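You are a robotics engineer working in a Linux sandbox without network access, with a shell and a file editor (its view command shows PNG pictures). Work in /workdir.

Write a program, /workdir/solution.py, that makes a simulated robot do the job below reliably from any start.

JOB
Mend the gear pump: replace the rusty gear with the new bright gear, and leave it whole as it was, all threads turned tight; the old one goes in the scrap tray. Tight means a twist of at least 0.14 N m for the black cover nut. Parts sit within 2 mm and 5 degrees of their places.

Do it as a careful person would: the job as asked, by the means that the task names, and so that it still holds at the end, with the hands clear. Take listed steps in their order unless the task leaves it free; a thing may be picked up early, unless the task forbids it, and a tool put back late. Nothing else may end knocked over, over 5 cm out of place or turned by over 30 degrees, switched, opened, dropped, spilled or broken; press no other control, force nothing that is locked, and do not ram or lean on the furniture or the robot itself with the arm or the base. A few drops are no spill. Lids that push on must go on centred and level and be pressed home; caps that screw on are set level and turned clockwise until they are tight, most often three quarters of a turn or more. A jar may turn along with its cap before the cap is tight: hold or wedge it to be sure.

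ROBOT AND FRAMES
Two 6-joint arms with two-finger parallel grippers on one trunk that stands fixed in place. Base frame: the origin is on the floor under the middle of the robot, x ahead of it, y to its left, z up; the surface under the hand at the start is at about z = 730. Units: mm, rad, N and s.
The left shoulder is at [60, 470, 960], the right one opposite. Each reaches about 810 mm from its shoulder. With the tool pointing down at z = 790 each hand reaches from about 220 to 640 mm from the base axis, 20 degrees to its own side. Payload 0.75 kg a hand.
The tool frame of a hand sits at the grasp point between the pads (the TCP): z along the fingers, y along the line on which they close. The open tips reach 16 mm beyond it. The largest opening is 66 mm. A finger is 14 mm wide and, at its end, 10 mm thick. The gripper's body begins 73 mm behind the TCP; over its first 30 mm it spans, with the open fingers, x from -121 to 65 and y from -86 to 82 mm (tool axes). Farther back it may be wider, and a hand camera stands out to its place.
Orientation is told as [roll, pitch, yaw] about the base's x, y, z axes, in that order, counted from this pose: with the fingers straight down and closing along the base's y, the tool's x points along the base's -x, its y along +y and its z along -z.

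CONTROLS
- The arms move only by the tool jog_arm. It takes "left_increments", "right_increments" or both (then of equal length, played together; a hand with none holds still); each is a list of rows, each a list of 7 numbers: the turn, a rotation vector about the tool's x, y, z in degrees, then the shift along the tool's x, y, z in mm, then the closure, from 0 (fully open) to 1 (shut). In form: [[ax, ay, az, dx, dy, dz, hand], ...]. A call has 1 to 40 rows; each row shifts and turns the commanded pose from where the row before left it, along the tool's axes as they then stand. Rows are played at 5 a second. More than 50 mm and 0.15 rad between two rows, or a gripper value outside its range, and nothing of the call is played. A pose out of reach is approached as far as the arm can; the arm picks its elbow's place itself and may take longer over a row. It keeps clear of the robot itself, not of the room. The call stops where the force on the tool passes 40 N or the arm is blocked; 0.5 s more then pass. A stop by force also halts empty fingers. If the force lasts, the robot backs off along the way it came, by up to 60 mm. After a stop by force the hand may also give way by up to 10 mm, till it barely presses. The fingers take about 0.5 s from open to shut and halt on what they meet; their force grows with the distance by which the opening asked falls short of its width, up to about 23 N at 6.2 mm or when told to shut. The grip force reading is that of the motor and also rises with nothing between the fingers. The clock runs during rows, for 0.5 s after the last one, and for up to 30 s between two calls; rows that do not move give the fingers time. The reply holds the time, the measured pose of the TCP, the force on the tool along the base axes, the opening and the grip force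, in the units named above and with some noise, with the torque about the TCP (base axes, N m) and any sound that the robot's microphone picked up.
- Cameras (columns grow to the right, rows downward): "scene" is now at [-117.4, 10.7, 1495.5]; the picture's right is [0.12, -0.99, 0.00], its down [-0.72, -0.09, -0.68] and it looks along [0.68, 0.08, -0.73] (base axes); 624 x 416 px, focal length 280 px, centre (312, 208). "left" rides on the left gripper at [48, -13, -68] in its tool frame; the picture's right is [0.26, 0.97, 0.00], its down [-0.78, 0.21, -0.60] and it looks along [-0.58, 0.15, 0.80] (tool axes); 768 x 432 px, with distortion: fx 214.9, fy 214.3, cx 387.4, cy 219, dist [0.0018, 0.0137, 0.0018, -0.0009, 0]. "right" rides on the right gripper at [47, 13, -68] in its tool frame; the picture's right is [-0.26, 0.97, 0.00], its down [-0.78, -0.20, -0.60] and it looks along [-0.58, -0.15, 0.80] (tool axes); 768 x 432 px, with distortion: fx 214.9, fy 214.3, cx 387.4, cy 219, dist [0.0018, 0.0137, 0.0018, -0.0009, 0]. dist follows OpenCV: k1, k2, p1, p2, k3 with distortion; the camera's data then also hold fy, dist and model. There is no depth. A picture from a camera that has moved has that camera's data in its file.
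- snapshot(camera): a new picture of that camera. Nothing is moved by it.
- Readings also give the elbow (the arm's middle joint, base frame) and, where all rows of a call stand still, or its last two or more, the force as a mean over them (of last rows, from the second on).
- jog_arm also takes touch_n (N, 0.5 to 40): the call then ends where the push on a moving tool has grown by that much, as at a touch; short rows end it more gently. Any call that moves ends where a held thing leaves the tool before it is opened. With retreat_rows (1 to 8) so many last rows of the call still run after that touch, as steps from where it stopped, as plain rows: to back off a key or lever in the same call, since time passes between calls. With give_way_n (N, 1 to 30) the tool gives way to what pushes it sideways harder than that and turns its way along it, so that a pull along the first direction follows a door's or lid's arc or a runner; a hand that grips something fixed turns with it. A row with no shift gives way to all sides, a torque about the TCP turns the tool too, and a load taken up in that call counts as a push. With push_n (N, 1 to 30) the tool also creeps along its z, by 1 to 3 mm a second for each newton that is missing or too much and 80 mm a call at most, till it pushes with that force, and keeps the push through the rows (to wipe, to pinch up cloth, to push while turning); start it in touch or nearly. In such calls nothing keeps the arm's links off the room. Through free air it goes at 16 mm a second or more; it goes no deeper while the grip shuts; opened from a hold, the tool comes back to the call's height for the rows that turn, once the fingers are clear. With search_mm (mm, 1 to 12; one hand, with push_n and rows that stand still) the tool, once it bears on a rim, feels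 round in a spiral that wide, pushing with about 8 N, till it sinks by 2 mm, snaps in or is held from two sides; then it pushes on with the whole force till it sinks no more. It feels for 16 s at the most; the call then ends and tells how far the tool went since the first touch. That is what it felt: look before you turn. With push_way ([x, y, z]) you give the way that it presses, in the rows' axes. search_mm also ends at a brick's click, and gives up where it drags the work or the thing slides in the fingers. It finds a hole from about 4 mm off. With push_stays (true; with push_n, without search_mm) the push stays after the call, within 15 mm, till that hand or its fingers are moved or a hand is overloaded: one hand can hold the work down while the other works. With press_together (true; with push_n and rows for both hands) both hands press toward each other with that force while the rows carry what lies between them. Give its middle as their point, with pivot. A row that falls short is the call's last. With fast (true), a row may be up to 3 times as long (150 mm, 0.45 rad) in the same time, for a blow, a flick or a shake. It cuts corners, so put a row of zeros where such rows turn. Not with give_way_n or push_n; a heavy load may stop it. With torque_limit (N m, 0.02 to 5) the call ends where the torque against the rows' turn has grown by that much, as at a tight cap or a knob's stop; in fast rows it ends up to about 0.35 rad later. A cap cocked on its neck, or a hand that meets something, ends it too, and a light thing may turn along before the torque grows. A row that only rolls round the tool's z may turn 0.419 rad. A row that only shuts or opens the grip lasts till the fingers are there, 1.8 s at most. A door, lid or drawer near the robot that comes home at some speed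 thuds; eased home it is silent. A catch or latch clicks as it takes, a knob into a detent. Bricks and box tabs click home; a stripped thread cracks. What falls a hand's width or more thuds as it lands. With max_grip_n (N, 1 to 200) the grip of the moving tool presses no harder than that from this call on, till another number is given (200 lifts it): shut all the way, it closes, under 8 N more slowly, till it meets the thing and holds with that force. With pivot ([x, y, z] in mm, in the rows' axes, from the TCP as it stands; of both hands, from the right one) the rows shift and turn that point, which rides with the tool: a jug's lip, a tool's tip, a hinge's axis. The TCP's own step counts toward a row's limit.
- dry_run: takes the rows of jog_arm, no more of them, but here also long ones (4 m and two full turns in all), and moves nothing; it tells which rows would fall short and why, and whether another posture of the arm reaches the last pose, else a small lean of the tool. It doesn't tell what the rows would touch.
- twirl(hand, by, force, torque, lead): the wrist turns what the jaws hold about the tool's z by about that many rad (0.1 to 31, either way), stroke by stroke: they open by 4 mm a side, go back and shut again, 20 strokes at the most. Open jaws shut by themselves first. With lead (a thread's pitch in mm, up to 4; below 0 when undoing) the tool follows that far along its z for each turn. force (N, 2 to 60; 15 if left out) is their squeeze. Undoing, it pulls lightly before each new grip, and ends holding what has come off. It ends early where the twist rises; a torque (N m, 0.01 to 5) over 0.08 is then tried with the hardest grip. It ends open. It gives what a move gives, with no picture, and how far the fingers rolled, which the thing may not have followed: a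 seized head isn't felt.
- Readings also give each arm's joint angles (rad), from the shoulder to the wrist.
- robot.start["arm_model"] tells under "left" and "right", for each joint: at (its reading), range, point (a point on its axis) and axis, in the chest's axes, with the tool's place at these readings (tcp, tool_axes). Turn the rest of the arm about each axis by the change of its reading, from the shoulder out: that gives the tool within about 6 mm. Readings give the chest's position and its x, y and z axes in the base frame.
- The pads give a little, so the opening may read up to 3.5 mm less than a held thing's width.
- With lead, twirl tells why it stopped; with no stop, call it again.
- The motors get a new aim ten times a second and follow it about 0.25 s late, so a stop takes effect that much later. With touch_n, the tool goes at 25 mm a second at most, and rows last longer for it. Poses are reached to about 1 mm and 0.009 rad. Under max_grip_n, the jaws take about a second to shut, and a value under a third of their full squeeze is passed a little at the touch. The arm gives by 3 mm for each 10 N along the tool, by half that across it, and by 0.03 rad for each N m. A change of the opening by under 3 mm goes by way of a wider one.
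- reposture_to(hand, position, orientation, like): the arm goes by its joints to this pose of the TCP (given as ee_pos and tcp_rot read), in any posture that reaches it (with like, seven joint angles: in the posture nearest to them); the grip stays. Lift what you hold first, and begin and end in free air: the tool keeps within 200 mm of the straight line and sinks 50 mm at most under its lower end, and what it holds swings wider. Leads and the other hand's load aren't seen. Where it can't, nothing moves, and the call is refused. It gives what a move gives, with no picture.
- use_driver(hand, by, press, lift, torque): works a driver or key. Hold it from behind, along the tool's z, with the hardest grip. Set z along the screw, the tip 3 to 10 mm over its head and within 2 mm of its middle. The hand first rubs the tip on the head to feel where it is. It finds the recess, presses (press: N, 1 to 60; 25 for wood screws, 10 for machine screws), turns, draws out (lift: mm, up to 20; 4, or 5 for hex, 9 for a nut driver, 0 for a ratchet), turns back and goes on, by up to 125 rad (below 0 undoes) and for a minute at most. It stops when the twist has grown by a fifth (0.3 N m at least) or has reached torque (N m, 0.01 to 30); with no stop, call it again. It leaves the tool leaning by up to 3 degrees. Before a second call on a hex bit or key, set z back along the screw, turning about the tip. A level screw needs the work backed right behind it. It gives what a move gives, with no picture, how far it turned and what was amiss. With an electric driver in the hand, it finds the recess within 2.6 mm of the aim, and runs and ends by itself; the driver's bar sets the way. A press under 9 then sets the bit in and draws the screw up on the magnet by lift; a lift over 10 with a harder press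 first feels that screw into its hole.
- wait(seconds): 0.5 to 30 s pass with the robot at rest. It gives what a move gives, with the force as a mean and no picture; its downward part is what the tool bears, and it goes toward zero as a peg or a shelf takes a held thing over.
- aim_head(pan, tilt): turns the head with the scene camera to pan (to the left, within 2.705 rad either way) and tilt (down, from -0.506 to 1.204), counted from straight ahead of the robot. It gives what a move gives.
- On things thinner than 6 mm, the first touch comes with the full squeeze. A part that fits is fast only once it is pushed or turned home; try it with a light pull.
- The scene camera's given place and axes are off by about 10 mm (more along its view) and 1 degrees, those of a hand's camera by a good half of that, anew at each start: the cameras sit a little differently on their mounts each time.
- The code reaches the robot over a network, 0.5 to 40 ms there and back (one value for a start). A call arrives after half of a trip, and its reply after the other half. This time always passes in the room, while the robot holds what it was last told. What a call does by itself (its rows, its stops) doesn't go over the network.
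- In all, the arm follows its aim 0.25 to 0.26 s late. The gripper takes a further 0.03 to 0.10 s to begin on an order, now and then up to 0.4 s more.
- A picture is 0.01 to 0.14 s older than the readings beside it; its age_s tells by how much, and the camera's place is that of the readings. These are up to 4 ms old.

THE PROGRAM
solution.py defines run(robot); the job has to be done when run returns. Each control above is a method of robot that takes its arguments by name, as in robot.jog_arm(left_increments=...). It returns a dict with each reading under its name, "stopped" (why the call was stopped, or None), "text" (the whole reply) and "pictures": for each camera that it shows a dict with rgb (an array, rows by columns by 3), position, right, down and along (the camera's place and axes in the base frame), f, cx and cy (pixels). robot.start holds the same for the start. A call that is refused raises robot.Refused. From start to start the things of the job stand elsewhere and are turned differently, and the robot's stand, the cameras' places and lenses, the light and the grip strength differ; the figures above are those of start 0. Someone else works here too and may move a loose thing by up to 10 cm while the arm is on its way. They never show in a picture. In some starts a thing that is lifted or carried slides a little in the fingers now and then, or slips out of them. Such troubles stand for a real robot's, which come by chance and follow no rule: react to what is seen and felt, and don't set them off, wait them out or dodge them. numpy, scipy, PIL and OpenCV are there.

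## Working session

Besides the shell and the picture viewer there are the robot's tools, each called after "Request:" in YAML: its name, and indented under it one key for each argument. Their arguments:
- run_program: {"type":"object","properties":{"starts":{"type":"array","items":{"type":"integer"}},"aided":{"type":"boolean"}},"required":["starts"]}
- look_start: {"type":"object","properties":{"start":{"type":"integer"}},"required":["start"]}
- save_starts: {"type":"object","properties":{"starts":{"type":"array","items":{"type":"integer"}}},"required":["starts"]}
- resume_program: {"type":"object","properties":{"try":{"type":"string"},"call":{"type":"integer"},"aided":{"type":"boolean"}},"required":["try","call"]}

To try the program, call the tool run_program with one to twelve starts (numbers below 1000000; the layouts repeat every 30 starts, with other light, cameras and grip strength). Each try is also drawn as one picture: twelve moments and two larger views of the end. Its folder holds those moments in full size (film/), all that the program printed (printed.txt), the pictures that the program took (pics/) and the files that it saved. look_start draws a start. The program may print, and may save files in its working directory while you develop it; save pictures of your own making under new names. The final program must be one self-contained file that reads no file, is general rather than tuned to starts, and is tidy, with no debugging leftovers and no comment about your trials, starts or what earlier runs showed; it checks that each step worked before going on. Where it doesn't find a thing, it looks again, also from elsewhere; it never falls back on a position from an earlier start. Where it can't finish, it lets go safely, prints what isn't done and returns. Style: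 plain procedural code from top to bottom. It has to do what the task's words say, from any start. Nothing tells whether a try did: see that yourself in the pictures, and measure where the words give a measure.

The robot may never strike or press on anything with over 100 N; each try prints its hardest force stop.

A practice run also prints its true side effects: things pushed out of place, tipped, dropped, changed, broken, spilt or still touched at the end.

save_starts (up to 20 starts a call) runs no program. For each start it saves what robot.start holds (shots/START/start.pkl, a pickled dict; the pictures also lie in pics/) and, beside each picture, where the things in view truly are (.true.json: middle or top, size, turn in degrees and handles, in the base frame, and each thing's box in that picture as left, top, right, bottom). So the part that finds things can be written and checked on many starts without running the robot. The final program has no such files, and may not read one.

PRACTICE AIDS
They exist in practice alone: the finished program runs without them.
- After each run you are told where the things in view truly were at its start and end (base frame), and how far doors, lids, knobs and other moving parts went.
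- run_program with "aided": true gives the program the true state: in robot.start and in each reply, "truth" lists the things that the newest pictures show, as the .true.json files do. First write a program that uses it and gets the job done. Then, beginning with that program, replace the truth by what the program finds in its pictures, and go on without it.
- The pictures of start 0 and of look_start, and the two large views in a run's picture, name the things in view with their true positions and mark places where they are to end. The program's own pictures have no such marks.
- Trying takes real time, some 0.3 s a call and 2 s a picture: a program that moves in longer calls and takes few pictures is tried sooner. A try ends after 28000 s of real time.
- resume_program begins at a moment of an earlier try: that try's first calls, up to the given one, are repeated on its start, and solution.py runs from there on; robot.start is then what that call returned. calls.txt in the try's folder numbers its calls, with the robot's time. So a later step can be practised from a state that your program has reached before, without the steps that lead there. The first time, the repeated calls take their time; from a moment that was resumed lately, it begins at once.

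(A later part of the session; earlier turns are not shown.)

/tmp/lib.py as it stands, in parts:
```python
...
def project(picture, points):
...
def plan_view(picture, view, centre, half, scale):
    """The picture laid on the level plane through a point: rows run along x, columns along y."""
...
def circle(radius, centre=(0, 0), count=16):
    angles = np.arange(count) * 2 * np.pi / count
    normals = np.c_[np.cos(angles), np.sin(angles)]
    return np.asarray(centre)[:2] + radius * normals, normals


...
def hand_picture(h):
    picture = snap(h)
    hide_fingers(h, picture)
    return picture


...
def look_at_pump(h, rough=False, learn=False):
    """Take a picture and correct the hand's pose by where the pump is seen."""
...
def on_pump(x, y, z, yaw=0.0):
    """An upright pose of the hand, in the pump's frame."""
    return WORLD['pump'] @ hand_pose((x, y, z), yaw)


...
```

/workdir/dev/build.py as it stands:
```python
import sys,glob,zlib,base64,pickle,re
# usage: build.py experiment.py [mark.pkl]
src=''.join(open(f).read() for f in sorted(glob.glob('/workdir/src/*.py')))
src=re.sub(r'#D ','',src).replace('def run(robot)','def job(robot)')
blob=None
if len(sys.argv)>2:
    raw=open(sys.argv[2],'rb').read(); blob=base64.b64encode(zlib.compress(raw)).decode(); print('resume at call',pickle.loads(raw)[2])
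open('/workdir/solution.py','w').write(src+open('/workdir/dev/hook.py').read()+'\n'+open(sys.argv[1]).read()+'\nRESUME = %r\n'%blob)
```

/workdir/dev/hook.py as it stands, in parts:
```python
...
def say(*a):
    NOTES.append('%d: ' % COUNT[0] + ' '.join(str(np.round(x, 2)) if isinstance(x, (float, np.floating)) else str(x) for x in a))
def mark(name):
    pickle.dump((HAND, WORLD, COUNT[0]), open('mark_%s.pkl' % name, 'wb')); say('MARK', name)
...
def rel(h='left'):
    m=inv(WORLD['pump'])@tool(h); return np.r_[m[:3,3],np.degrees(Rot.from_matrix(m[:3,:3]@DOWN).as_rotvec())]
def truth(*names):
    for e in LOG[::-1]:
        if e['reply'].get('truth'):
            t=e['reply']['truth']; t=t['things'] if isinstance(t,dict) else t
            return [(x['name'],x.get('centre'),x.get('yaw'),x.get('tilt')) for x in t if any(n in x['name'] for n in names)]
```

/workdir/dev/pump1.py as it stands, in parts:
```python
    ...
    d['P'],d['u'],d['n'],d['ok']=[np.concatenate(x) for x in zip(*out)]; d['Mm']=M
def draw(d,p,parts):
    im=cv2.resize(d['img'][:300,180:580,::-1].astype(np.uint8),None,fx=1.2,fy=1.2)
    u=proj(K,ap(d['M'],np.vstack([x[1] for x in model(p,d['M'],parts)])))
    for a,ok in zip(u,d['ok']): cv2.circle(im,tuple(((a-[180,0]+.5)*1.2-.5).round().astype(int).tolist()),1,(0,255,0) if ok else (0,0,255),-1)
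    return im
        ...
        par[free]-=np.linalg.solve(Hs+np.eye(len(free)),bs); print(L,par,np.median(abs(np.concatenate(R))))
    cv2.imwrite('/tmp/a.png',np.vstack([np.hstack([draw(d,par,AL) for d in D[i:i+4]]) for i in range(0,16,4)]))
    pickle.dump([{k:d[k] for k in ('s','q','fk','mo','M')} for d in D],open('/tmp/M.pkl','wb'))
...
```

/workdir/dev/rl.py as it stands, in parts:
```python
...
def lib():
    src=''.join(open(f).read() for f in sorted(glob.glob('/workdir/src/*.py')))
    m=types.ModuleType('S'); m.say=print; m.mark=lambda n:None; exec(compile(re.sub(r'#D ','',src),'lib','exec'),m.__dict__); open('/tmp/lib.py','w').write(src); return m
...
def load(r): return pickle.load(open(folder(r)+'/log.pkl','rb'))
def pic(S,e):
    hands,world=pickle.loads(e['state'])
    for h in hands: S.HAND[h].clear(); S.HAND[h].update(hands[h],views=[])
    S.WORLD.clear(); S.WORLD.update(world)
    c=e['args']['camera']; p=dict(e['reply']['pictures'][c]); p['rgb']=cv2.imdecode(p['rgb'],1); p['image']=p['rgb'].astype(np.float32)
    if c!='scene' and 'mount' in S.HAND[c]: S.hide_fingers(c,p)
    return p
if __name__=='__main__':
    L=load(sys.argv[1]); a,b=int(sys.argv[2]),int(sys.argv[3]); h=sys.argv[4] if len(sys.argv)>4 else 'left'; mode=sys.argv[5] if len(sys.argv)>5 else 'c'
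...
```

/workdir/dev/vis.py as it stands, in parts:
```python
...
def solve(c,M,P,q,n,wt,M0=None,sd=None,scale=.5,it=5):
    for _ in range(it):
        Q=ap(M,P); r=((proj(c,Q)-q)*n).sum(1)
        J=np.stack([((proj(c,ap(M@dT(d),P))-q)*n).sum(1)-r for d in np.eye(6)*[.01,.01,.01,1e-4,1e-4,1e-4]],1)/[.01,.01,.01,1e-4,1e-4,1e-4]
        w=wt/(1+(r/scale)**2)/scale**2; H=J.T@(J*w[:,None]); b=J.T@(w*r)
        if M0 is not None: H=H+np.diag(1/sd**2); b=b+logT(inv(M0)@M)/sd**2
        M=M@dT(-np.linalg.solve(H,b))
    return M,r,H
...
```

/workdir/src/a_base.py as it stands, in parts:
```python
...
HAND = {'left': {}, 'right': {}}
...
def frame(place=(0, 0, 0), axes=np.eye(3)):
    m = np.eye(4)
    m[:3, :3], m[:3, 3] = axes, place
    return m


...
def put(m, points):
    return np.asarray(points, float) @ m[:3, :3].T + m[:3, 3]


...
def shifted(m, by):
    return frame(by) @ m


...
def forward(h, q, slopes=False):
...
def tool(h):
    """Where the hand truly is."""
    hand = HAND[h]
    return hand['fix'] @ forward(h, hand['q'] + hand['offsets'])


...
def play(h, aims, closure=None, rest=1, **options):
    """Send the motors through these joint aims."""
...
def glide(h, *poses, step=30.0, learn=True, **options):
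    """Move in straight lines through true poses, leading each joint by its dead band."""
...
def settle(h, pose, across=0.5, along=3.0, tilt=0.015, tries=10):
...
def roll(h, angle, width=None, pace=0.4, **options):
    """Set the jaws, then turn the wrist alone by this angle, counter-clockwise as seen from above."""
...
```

```bash
cd /workdir; cat runs/012*/notes.txt; tail -5 runs/012*/calls.txt; python3 dev/rl.py 012 0 200 | grep -v snap
```

```text
47: back [   0.77   45.18   62.41    0.28   -0.38 -179.76] [ 0.21  0.01  0.27  0.12  0.12 -0.11] [ 0.78  0.67  1.31 -0.03  1.15 -2.35]
49: turned 0 12.5 [  1.78  45.82  64.32   0.16   0.82 119.69] [-0.12 -1.12 -1.49  0.99 -1.25 -0.08] [('black cover nut', [425.0, 116.0, 828.0], -151.0, 0)]
51: back 21.2 [  -0.83   46.37   61.52   -0.25   -0.26 -179.44] [ 1.13  0.04  0.27  0.38 -0.13 -0.19] [('black cover nut', [425.0, 116.0, 828.0], -151.0, 0)]
53: turned 1 12.1 [  0.81  47.11  63.47   0.61   0.52 119.87] [-0.56 -1.54 -1.51  0.96 -1.18 -0.16] [('black cover nut', [425.0, 116.0, 829.0], 150.0, 0)]
55: back 21.3 [  -1.43   46.74   61.51   -0.6    -0.22 -179.58] [ 0.79 -0.24  0.74  0.32 -0.23 -0.21] [('black cover nut', [425.0, 116.0, 829.0], 150.0, 0)]
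57: turned 2 12.4 [ -0.75  46.52  62.88   0.11  -0.04 119.52] [ 0.52 -0.67  0.3  -0.09  0.12 -0.06] [('black cover nut', [425.0, 116.0, 830.0], 90.0, 0)]
59: back 21.3 [  -0.69   45.83   62.21   -0.12   -0.47 -179.44] [ 0.72 -0.04  0.63  0.29  0.01 -0.08] [('black cover nut', [425.0, 116.0, 830.0], 90.0, 0)]
61: turned 3 12.3 [  1.01  46.95  64.29   0.39   0.62 119.75] [ 0.14 -1.21 -1.12  0.89 -1.25 -0.03] [('black cover nut', [425.0, 116.0, 831.0], 29.0, 0)]
63: back 21.2 [  -0.75   46.39   62.16   -0.15   -0.42 -179.36] [ 1.16 -0.39  1.26  0.3  -0.25 -0.28] [('black cover nut', [425.0, 116.0, 831.0], 29.0, 0)]
65: turned 4 12.3 [ -0.54  45.96  63.23  -0.22   0.01 119.86] [ 1.05 -0.8   0.8  -0.26  0.13  0.04] [('black cover nut', [425.0, 116.0, 832.0], -30.0, 0)]
67: back 21.2 [  -1.22   46.07   62.76   -0.32   -0.46 -179.52] [ 0.98 -0.57  1.31  0.24 -0.03 -0.08] [('black cover nut', [425.0, 116.0, 832.0], -30.0, 0)]
69: turned 5 12.3 [  0.79  47.12  64.7    0.44   0.5  119.91] [ 0.23 -1.5  -0.55  0.8  -1.25 -0.08] [('black cover nut', [425.0, 116.0, 833.0], -90.0, 0)]
69: MARK s5
71: pull 12.3 [  0.76  47.16  64.78   0.56   0.65 119.87] [-0.69 -1.12 -1.31  0.88 -1.23 -0.07] [('black cover nut', [425.0, 116.0, 833.0], -90.0, 0)]
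74: back 21.4 [  -0.81   46.08   63.3    -0.29   -0.61 -179.69] [ 0.51 -0.56  1.02  0.28 -0.21 -0.21] [('black cover nut', [425.0, 116.0, 833.0], -90.0, 0)]
76: turned 6 12.2 [ -0.54  46.07  64.4   -0.17   0.05 119.8 ] [ 0.57 -0.43  0.54 -0.12  0.13 -0.04] [('black cover nut', [425.0, 116.0, 834.0], -151.0, 0)]
76: MARK s6
78: pull 12.2 [  0.95  46.82  65.34   0.42   0.6  120.2 ] [-0.11 -0.99 -1.41  1.01 -1.3  -0.07] [('black cover nut', [425.0, 116.0, 834.0], -150.0, 0)]
81: back 21.3 [  -1.12   45.97   63.59   -0.02   -0.39 -179.84] [ 1.06 -0.19  0.94  0.06  0.04 -0.05] [('black cover nut', [425.0, 116.0, 834.0], -150.0, 0)]
83: turned 7 12.1 [ -0.46  46.17  63.99  -0.08  -0.01 119.82] [ 0.34 -0.46  0.2  -0.13  0.17 -0.06] [('black cover nut', [425.0, 116.0, 834.0], 150.0, 1)]
83: MARK s7
85: pull 12.9 [  0.05  45.49  74.51  -0.84   0.39 120.07] [ 0.06 -0.42  0.27 -0.05  0.05  0.01] [('black cover nut', [426.0, 115.0, 845.0], 150.0, 1)]
85: MARK end
80 124.4 s snapshot
81 128.7 s jog_arm
82 128.7 s snapshot
83 129.9 s jog_arm
84 130.0 s snapshot
46 jog_a main 9 P [431.2 121.4 839.3] [   0.3   -0.2 -178.8] F [0.6, -0.5, 1.6] T [-0.09, -0.07, 0.03] w 26.0 0.0   
48 jog_a main 17 P [430.6 121.1 840.3] [ -0.5   0.3 120.7] F [4.6, -4.3, 5.1] T [0.15, 0.13, -0.04] w 12.5 23.6   
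50 jog_a main 17 P [430.9 123.4 839.4] [  -1.    -0.3 -178.4] F [2.3, -3.0, 1.0] T [0.04, 0.06, 0.04] w 21.2 0.0   
52 jog_a main 17 P [428.7 122.3 839.5] [  0.1   0.4 120.9] F [-1.9, 1.3, 4.2] T [-0.04, -0.14, -0.05] w 12.1 23.2   
54 jog_a main 17 P [430.2 123.6 839.9] [  -1.2   -0.1 -178.6] F [-3.6, 4.3, 0.4] T [-0.08, -0.09, -0.02] w 21.3 0.1   
56 jog_a main 17 P [429.1 122.4 839.3] [  0.2   0.4 120.6] F [0.5, -0.1, 8.7] T [0.13, -0.04, -0.05] w 12.4 22.5   
58 jog_a main 17 P [429.3 122.4 839.5] [  -0.    -0.1 -178.4] F [3.0, -2.7, 0.6] T [0.11, 0.08, 0.05] w 21.3 0.0   
60 jog_a main 17 P [429.7 122.1 840.2] [ -0.3   0.2 120.7] F [2.4, -2.6, 7.8] T [0.16, 0.07, -0.04] w 12.3 22.3   
62 jog_a main 17 P [430.7 123.2 840.7] [  -0.9   -0.5 -178.4] F [0.3, -1.0, 0.6] T [0.05, 0.02, 0.04] w 21.2 0.0   
64 jog_a main 17 P [429.5 121.9 839.6] [ -0.2   0.4 121.1] F [-0.2, -1.0, 5.6] T [0.02, -0.15, -0.05] w 12.3 23.4   
66 jog_a main 17 P [428.5 122.3 840.2] [  -0.2   -0.1 -178.6] F [-0.7, 1.0, 0.1] T [-0.01, -0.05, -0.03] w 21.2 0.1   
68 jog_a main 17 P [429.5 122.6 840.7] [ -0.2   0.2 120.9] F [3.0, -0.9, 9.8] T [0.17, 0.08, -0.03] w 12.3 23.2   
70 jog_a glide 2 P [429.9 123.6 841.1] [  0.7   0.6 120.9] F [7.0, -5.8, -15.7] T [-0.15, -0.22, -0.02] w 12.3 22.7   
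72 jog_a main 2 P [431.6 123.4 841.7] [  0.4   0.8 121.2] F [1.5, -0.6, 4.6] T [0.21, 0.14, 0.02] w 12.3 22.7   
73 jog_a main 17 P [430.8 122.5 841.7] [  -1.    -0.7 -178.7] F [1.7, -2.3, 0.8] T [0.16, 0.1, -0.01] w 21.4 0.0   
75 jog_a main 17 P [429.6 122.4 840.8] [ -0.1   0.3 120.9] F [-2.0, 2.5, 4.8] T [-0.02, -0.03, -0.01] w 12.2 23.2   
77 jog_a glide 2 P [429.5 122.6 841.3] [ -0.1  -0.1 121.2] F [9.3, -9.6, -12.1] T [0.04, 0.07, 0.02] w 12.2 23.0   
79 jog_a main 2 P [430.8 123.  841.7] [  0.3   0.6 121.2] F [3.2, -0.9, 10.1] T [0.18, 0.22, 0.01] w 12.2 22.8   
80 jog_a main 17 P [430.5 122.6 841.7] [  -0.9   -0.6 -178.8] F [-1.5, 1.3, 0.4] T [0.05, -0.01, -0.01] w 21.3 0.0   
82 jog_a main 17 P [429.  122.1 840.3] [ -0.    0.2 120.8] F [-3.1, 2.9, 0.9] T [0.06, 0.01, -0.01] w 12.1 22.9   
84 jog_a glide 2 P [429.6 121.6 851.6] [ -0.9   0.3 121.1] F [3.9, -4.4, -2.6] T [-0.01, 0.04, 0.01] w 12.9 22.9   
```

```bash
cd /workdir && cat > dev/e9.py <<'E'
def main(robot):
    h='left'
    def st(tag):
        say(tag,HAND[h]['width'],rel(),HAND[h]['force'],truth('nut')[:1])
    for d in ((0,0),(1,0),(0,-1.5),(-2,0),(0,2.5),(3,0)):
        xy=np.array([-0.46,46.17])+d
        goal=on_pump(*xy,72,np.radians(120)); glide(h,goal,step=5); settle(h,goal,across=0.4,along=2.5); hand_picture(h); st('hover %s'%(d,))
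        for z in (68,65,62,59):
            glide(h,on_pump(*xy,z,np.radians(120)),step=2,learn=False) if z==68 else play(h,[HAND[h]['aim']+np.linalg.solve(forward(h,HAND[h]['q'],True)[1],[0,0,-3,0,0,0])])
            st(' down')
        hand_picture(h)
        s=roll(h,-np.radians(300),torque_limit=0.12); hand_picture(h); st('cw %s'%s)
        if s: break
        aim=HAND[h]['aim'].copy(); way=HAND[h]['way'].copy()
        glide(h,shifted(tool(h),(0,0,6)),learn=False); hand_picture(h); st('pull')
        roll(h,np.radians(300)); hand_picture(h); st('ccw')
        glide(h,shifted(tool(h),(0,0,10)),learn=False); hand_picture(h); st('lift')
    mark('end')
E
python3 dev/build.py dev/e9.py runs/012_start0/mark_end.pkl
```

```text
resume at call 85
```

Request:
resume_program:
  try: "012_start0"
  call: 84
  aided: true

```text
start 0: the program ran to its end; ended at 266 s after 135 calls; force stops 0; side effects: pump nut is still touched; picture: runs/013_start0/film.png
truly, at the start (base frame, mm): bright gear middle [484.0, -128.0, 764.0], turned -99.0 degrees; blue gear housing middle [425.0, 70.0, 792.0], turned -90.0 degrees; gold pump cover middle [425.0, 70.0, 814.0], turned -90.0 degrees; black cover nut middle [425.0, 116.0, 827.0], turned -90.0 degrees; black cover nut middle [407.0, 27.0, 827.0], turned -90.0 degrees; black cover nut middle [442.0, 27.0, 827.0], turned -90.0 degrees; scrap tray top [334.0, -110.0, 734.0], turned 162.0 degrees; yellow nut driver middle [495.0, 230.0, 804.0], turned -90.0 degrees; scrap tray middle [334.0, -110.0, 744.0], turned 162.0 degrees; forged piston middle [315.0, -341.0, 791.0], turned -90.0 degrees; gear carton middle [484.0, -128.0, 740.0], turned -99.0 degrees; black guide plate middle [293.0, 478.0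, 764.0], turned -90.0 degrees
truly, at the end (base frame, mm): bright gear middle [484.0, -128.0, 764.0], turned -99.0 degrees; blue gear housing middle [425.0, 70.0, 792.0], turned -90.0 degrees; gold pump cover middle [425.0, 70.0, 814.0], turned -90.0 degrees; black cover nut middle [422.0, 113.0, 835.0], turned 43.0 degrees; black cover nut middle [407.0, 27.0, 827.0], turned -90.0 degrees; black cover nut middle [442.0, 27.0, 827.0], turned -90.0 degrees; scrap tray top [334.0, -110.0, 734.0], turned 162.0 degrees; yellow nut driver middle [495.0, 230.0, 804.0], turned -90.0 degrees; forged piston middle [315.0, -341.0, 791.0], turned -90.0 degrees; gear pump leaflet middle [688.0, 103.0, 863.0], turned -81.0 degrees; scrap tray middle [334.0, -110.0, 744.0], turned 162.0 degrees; gear carton middle [484.0, -128.0, 740.0], turned -99.0 degrees; red pin button middle [315.0, -447.0, 747.0], turned 90.0 degrees; steel wrist pin middle [315.0, -495.0, 769.0], turned 90.0 degrees; black guide plate middle [293.0, 478.0, 764.0], turned -90.0 degrees
calls 220 cpu 2
```

```bash
cd /workdir; cat runs/013*/notes.txt | sed 's/black cover nut//'; tail -2 runs/013*/calls.txt
```

```text
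97: hover (0, 0) 12.4 [  0.03  46.54  72.2   -0.56   0.05 119.98] [ 0.7 -1.2  1.1] [('', [425.0, 117.0, 843.0], 150.0, 1)]
98:  down 12.4 [ -0.41  45.55  71.19  -0.63   0.07 120.04] [-2.3  1.7  1.5] [('', [424.0, 115.0, 842.0], 150.0, 1)]
99:  down 12.4 [  0.92  44.25  69.69  -1.17   0.21 120.04] [ 0.9 -1.3  3. ] [('', [425.0, 114.0, 840.0], 150.0, 1)]
100:  down 12.4 [  0.65  44.52  67.62  -1.03   0.17 120.04] [ 0.5 -0.9  2.6] [('', [426.0, 114.0, 838.0], 150.0, 1)]
101:  down 12.4 [  0.98  44.2   64.5   -1.23   0.23 120.04] [ 1.1 -0.3  7.3] [('', [426.0, 114.0, 835.0], 150.0, 1)]
104: cw None 12.4 [  -0.89   44.16   64.21    0.59   -0.97 -179.81] [ 0.8 -0.5 10.5] [('', [423.0, 114.0, 835.0], -150.0, 1)]
106: pull 12.4 [   0.75   43.05   72.86    1.8    -1.93 -179.95] [ 5.2 -5.4 -1.8] [('', [425.0, 113.0, 844.0], -150.0, 2)]
108: ccw 12.4 [  0.09  43.32  75.15  -1.77   0.62 119.66] [ 1.5 -1.8 -2.6] [('', [425.0, 113.0, 846.0], 150.0, 2)]
110: lift 12.4 [  0.66  43.25  87.87  -2.68   0.72 119.72] [ 1.6 -1.2 -3.9] [('', [425.0, 113.0, 858.0], 150.0, 3)]
122: hover (1, 0) 12.4 [  0.12  46.33  71.06  -0.2    0.36 120.11] [-2.   2.1  0.1] [('', [425.0, 116.0, 842.0], 150.0, 1)]
123:  down 12.4 [  0.49  46.1   68.98  -0.43   0.02 120.15] [-1.7  2.7  1. ] [('', [425.0, 116.0, 840.0], 150.0, 1)]
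124:  down 12.4 [ -0.13  46.7   67.41  -0.16  -0.05 120.16] [-1.6  1.1  1.9] [('', [425.0, 117.0, 838.0], 150.0, 0)]
125:  down 12.4 [  0.32  46.27  64.88  -0.23  -0.03 120.16] [-0.4 -0.3  1.7] [('', [425.0, 116.0, 835.0], 150.0, 0)]
126:  down 12.4 [ -0.01  45.42  63.86  -0.31  -0.08 120.13] [ 0.7 -0.7 10.4] [('', [425.0, 116.0, 834.0], 150.0, 0)]
129: cw None 12.4 [  -0.35   45.62   62.02    0.3    -0.12 -179.64] [-0.2 -0.7  8.2] [('', [425.0, 116.0, 833.0], -149.0, 0)]
131: pull 12.4 [ -0.21  45.99  63.04  -0.41  -0.   179.8 ] [  6.2  -5.8 -13. ] [('', [425.0, 116.0, 833.0], -150.0, 0)]
133: ccw 12.4 [  0.85  45.09  69.14  -1.08  -0.02 119.57] [ 3.1 -2.2 -3.1] [('', [426.0, 115.0, 840.0], 150.0, 1)]
135: lift 12.4 [  1.02  44.13  81.32  -2.04   0.43 119.86] [ 3.  -4.4 -3.2] [('', [426.0, 114.0, 852.0], 150.0, 1)]
147: hover (0, -1.5) 12.4 [  0.07  44.37  72.68  -0.03  -0.08 119.7 ] [ 0.  -0.1  0.6] [('', [425.0, 114.0, 844.0], 150.0, 0)]
148:  down 12.4 [ -2.86  46.74  64.65   0.14   0.   120.03] [ 4.  -3.4  8.5] [('', [422.0, 117.0, 835.0], 150.0, 0)]
149:  down 12.4 [ -2.72  46.6   65.11  -0.06   0.06 120.14] [ 2.9 -2.4 13.5] [('', [422.0, 117.0, 835.0], 150.0, 0)]
150:  down 12.4 [ -2.18  46.07  64.57  -0.4    0.14 120.14] [ 2.2 -2.  15.4] [('', [423.0, 116.0, 835.0], 150.0, 0)]
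151:  down 12.7 [  0.03  46.55  63.76  -0.97   0.16 120.27] [ 5.5 -2.9  9.9] [('', [425.0, 116.0, 834.0], 150.0, 0)]
154: cw None 12.5 [  -0.2    46.13   62.21    0.89   -1.04 -179.45] [-0.8  3.   6.2] [('', [425.0, 116.0, 833.0], -149.0, 0)]
156: pull 12.5 [  -0.74   45.24   63.22    1.02   -1.17 -179.68] [ 12.7 -10.4  -8.2] [('', [425.0, 116.0, 833.0], -150.0, 0)]
158: ccw 12.5 [ -0.5   45.91  64.19  -1.25   0.16 120.01] [ 9.3 -8.5 -8.2] [('', [425.0, 116.0, 834.0], 150.0, 0)]
160: lift 12.5 [ -0.5   45.91  64.19  -1.25   0.16 120.01] [ 10.   -8.9 -20.5] [('', [425.0, 116.0, 834.0], 150.0, 0)]
166: hover (-2, 0) 12.5 [ -2.08  46.47  73.24  -0.63   0.07 120.21] [ 1.8 -1.2  3.6] [('', [423.0, 116.0, 844.0], 150.0, 0)]
167:  down 12.5 [ -2.55  45.9   71.73  -0.5    0.3  119.9 ] [-1.   1.4  2.1] [('', [422.0, 115.0, 842.0], 150.0, 1)]
168:  down 12.5 [ -1.58  44.96  69.72  -0.84   0.38 119.9 ] [ 1.2 -1.   1.7] [('', [423.0, 115.0, 840.0], 150.0, 0)]
169:  down 12.5 [ -2.01  45.4   67.1   -0.7    0.35 119.9 ] [ 1.1 -0.2  2.8] [('', [423.0, 115.0, 838.0], 150.0, 0)]
170:  down 12.5 [ -1.57  44.97  64.81  -0.84   0.38 119.9 ] [-0.1  0.2  8. ] [('', [423.0, 114.0, 835.0], 150.0, 0)]
173: cw None 12.5 [  -0.03   46.47   63.3     0.82   -0.74 -179.5 ] [ 2.4 -0.3  5.7] [('', [425.0, 116.0, 834.0], -149.0, 0)]
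175: pull 12.5 [  -0.57   45.58   64.31    0.95   -0.87 -179.73] [ 10.6  -9.5 -11.6] [('', [425.0, 116.0, 834.0], -150.0, 0)]
177: ccw 12.5 [ -1.73  43.17  74.44  -1.74   0.74 119.31] [ 5.1 -4.1 -1. ] [('', [424.0, 113.0, 845.0], 149.0, 2)]
179: lift 12.5 [ -0.94  42.88  87.1   -2.85   0.91 119.93] [ 4.2 -4.4 -2.7] [('', [424.0, 113.0, 857.0], 150.0, 3)]
191: hover (0, 2.5) 12.5 [  3.16  50.63  71.28  -0.75  -0.1  120.32] [-4.3  4.7  0.7] [('', [428.0, 120.0, 842.0], 150.0, 1)]
192:  down 12.5 [  1.37  48.26  69.03  -0.6    0.19 119.8 ] [-3.6  3.   0.9] [('', [426.0, 118.0, 839.0], 150.0, 1)]
193:  down 12.5 [  1.85  47.81  67.75  -0.8    0.24 119.8 ] [ 0.6 -0.5  4. ] [('', [427.0, 118.0, 838.0], 150.0, 1)]
194:  down 12.5 [  1.89  47.26  65.22  -0.77   0.36 119.84] [ 1.  -0.8  2.7] [('', [427.0, 117.0, 836.0], 150.0, 1)]
195:  down 12.5 [  1.87  47.29  64.67  -0.84   0.38 119.84] [ 0.1 -0.2 11.1] [('', [427.0, 117.0, 835.0], 150.0, 1)]
198: cw None 12.5 [  -0.23   45.8    62.65    0.12   -1.08 -179.98] [ 0.2 -0.4  6.3] [('', [425.0, 116.0, 833.0], -150.0, 0)]
200: pull 12.5 [  0.18  46.16  63.19  -0.22   0.84 179.95] [ -1.   -0.3 -22.4] [('', [425.0, 116.0, 833.0], -150.0, 0)]
202: ccw 12.5 [  1.07  45.94  69.05  -1.04   0.43 119.56] [ 2.1 -2.1 -3.8] [('', [426.0, 116.0, 839.0], 150.0, 0)]
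204: lift 12.5 [  1.29  45.69  79.32  -1.44   0.53 119.55] [ 3.5 -3.2 -2.1] [('', [426.0, 116.0, 849.0], 150.0, 1)]
213: hover (3, 0) 12.5 [  2.71  46.25  71.2    0.     0.04 120.14] [-6.   5.9  0. ] [('', [428.0, 116.0, 842.0], 150.0, 0)]
214:  down 12.5 [  2.63  45.78  67.74  -0.19   0.42 120.02] [ 0.3 -1.5  2.8] [('', [428.0, 116.0, 837.0], 150.0, 0)]
215:  down 12.5 [  3.04  46.8   65.34  -0.19   0.41 120.14] [ 0.8 -0.6  9.3] [('', [428.0, 116.0, 835.0], 150.0, 0)]
216:  down 12.5 [  3.31  46.55  64.79  -0.39   0.46 120.14] [ 1.7 -2.  17.7] [('', [428.0, 116.0, 835.0], 150.0, 1)]
217:  down 12.6 [  3.86  45.51  65.54  -0.83   0.7  120.18] [ 1.3 -0.4 18.3] [('', [428.0, 116.0, 835.0], 150.0, 1)]
220: cw stopped in row 6 (left hand): the torque grew by the amount asked; the commanded pose is now the measured one 12.5 [-2.65 43.   64.43 -0.58  0.49 12.17] [0.  0.  2.1] [('', [422.0, 113.0, 835.0], 43.0, 4)]
220: MARK end
218 266.1 s jog_arm
219 266.2 s snapshot
```

```bash
cd /workdir && cat >> dev/rl.py <<'E'
def draw(S,p,view,sc=1.5,crop=(130,0,640,330)):
    l,t,r,b=crop; im=cv2.resize(p['rgb'][t:b,l:r,::-1].copy(),None,fx=sc,fy=sc,interpolation=cv2.INTER_CUBIC)
    f=lambda u:tuple((((u-[l,t]+.5)*sc-.5)*8).round().astype(int).tolist())
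    if 'met' in p:
        P,E,ok=p['met']; U=S.project(p,S.put(view,P))
        for u,e,o in zip(U,E,ok):
            cv2.circle(im,f(u),8,(0,255,0) if o else (0,0,255),-1,cv2.LINE_AA,3)
            if not o: cv2.line(im,f(u),f(e),(255,0,255),1,cv2.LINE_AA,3)
    return im
def sheet(ims,c,out='/tmp/a.png',labels=None):
    h=max(i.shape[0] for i in ims); w=max(i.shape[1] for i in ims)
    ims=[cv2.copyMakeBorder(np.ascontiguousarray(i),0,h-i.shape[0],0,w-i.shape[1],cv2.BORDER_CONSTANT) for i in ims]
    for i,l in zip(ims,labels or []): cv2.putText(i,str(l),(2,14),0,.5,(0,255,255),1)
    ims+=[ims[0]*0]*(-len(ims)%c); cv2.imwrite(out,np.vstack([np.hstack(ims[i:i+c]) for i in range(0,len(ims),c)]))
E
python3 - <<'E'
s=open('/workdir/dev/rl.py').read()
i=s.index("if __name__"); j=s.index("def draw")
open('/workdir/dev/rl.py','w').write(s[:i]+s[j:]+s[i:j])
E
cat > /tmp/t.py <<'E'
import sys; sys.path.insert(0,'dev')
from rl import *
S=lib(); ims=[]
for e in load('012'):
    if e['n'] in (49,51,57,61):
        p=pic(S,e); S.hand_picture=lambda h:p; r=S.look_at_pump('left'); print(p['share'],p['seen']); ims.append(draw(S,p,p['view']))
sheet(ims,2)
E
python3 /tmp/t.py
```

```text
0.4788732394366197 [-0.12 -1.12 -1.49  0.02 -0.02 -0.  ]
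0.7065868263473054 [ 1.13  0.04  0.27  0.01 -0.   -0.  ]
0.48201438848920863 [ 0.52 -0.67  0.3  -0.    0.   -0.  ]
0.4788732394366197 [ 0.14 -1.21 -1.12  0.02 -0.02 -0.  ]
```

View /tmp/a.png

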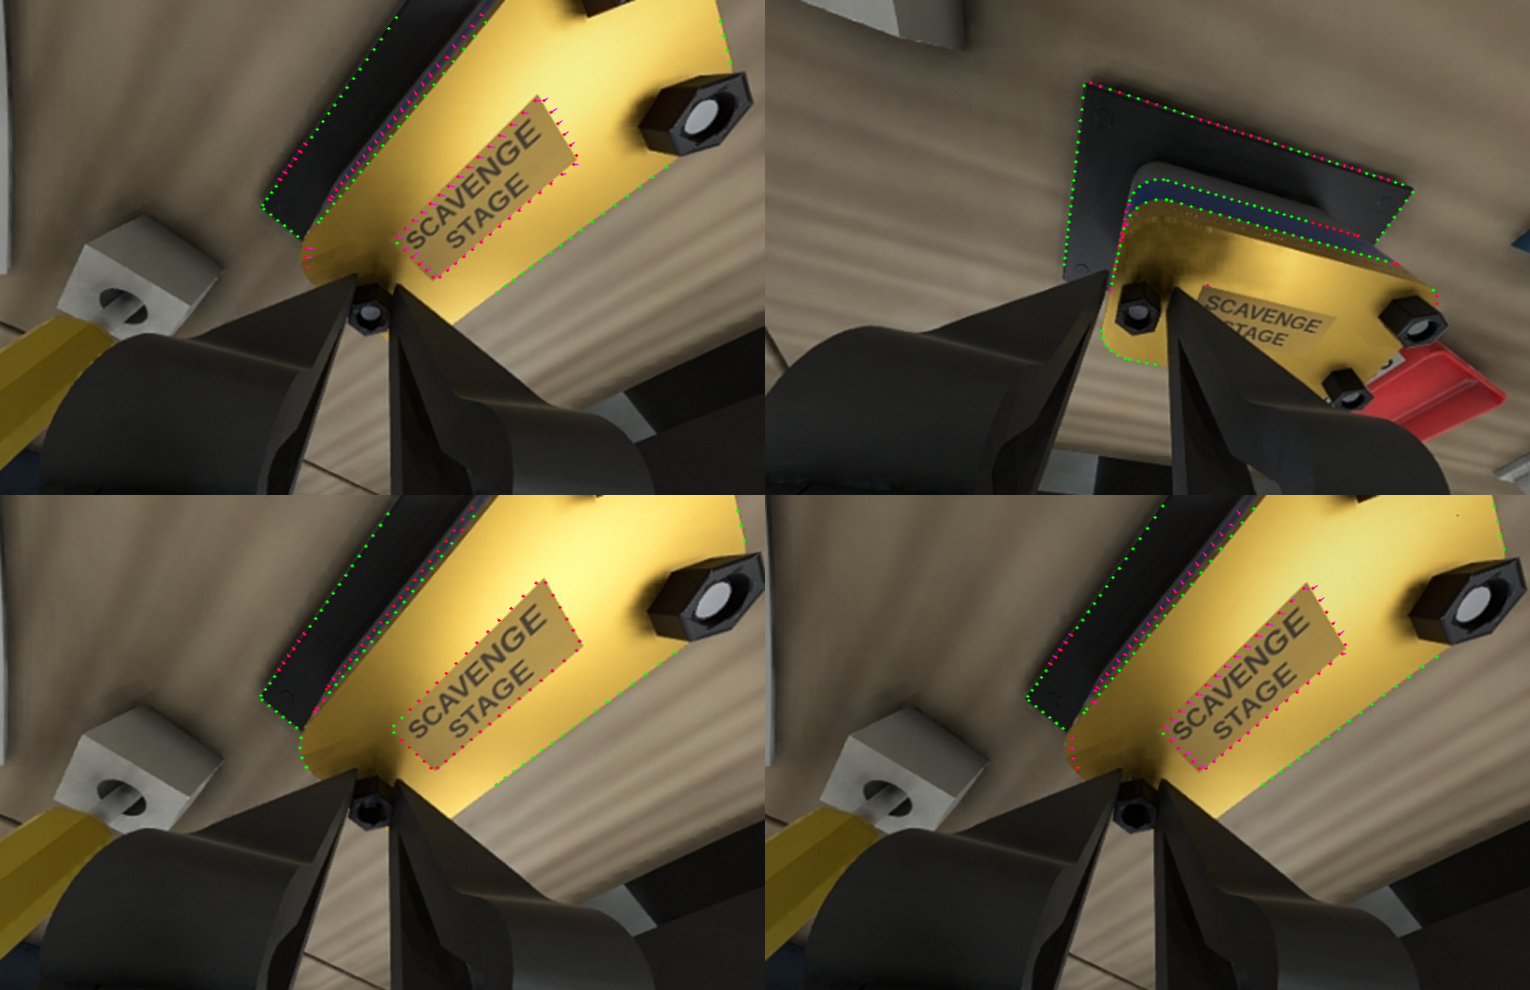

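```bash
cd /workdir && cat > /tmp/t.py <<'E'
import sys,json; sys.path.insert(0,'dev')
from rl import *
S=lib(); ims=[]
for s in range(30):
    p=dict(pickle.load(open(f'shots/{s}/start.pkl','rb'))['pictures']['scene']); p['image']=p['rgb'].astype(np.float32); p['hidden']=np.zeros(p['rgb'].shape[:2],np.uint8)
    v=S.inv(S.frame(p['position'],np.c_[p['right'],p['down'],p['along']]))
    c,seen,g=S.plan_view(p,v,np.array([430,80,730.]),380,2.5); im=c[::-1,::-1,::-1].astype(np.uint8)[50:250].copy()
    f=lambda x,y:(int((80+380-y)/2.5),int((430+380-x)/2.5-50))
    for y in (470,-470): cv2.circle(im,f(60,y),240,(0,255,0),1)
    cv2.line(im,f(250,400),f(250,-400),(255,255,0))
    ims.append(im)
sheet(ims,5,labels=range(30))
E
python3 /tmp/t.py
```

```text
(no output)
```

View /tmp/a.png

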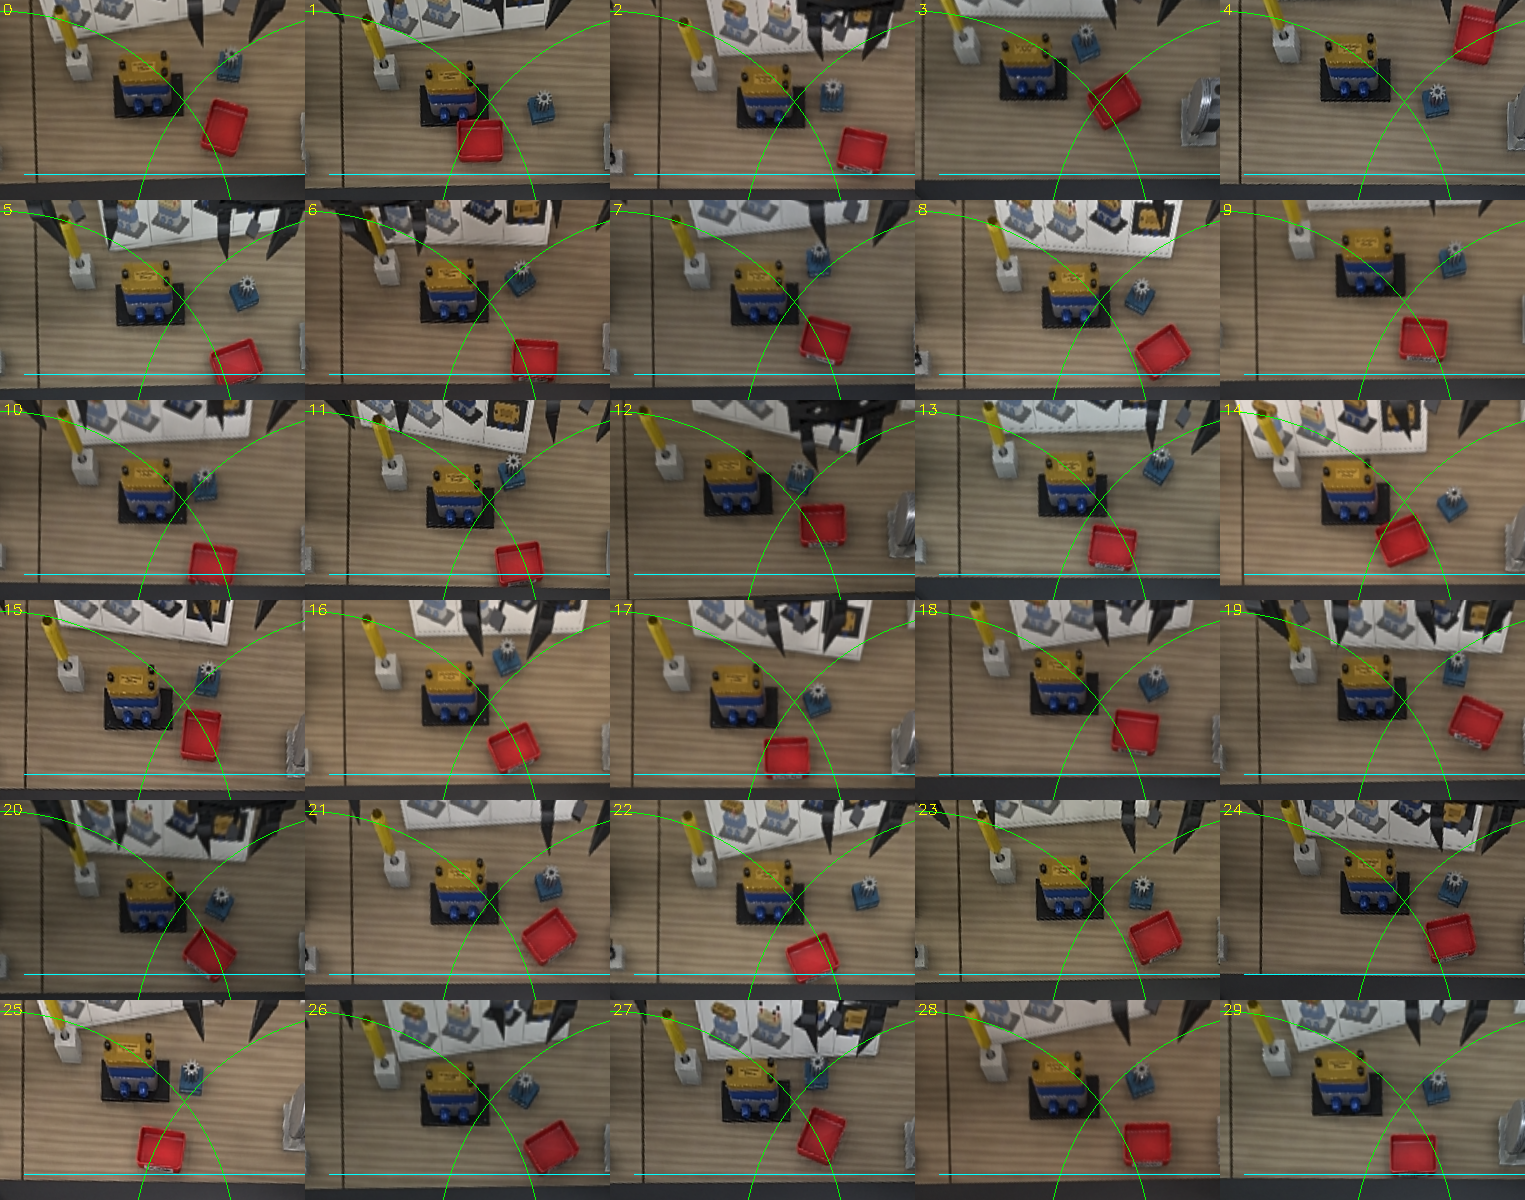

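```bash
cd /workdir && ls runs/012_start0/film runs/013_start0/film | tr '\n' ' '; python3 -c "
import cv2,glob
print(cv2.imread(sorted(glob.glob('runs/012_start0/film/*'))[3]).shape, cv2.imread('runs/012_start0/film.png').shape)"
```

```text
runs/012_start0/film: 00_0s.png 01_12s.png 02_19s.png 03_34s.png 04_44s.png 05_59s.png 06_68s.png 07_82s.png 08_101s.png 09_112s.png 10_119s.png 11_130s.png  runs/013_start0/film: 00_50s.png 01_68s.png 02_82s.png 03_101s.png 04_114s.png 05_129s.png 06_155s.png 07_175s.png 08_196s.png 09_219s.png 10_246s.png 11_266s.png (400, 640, 3) (1000, 1280, 3)
```

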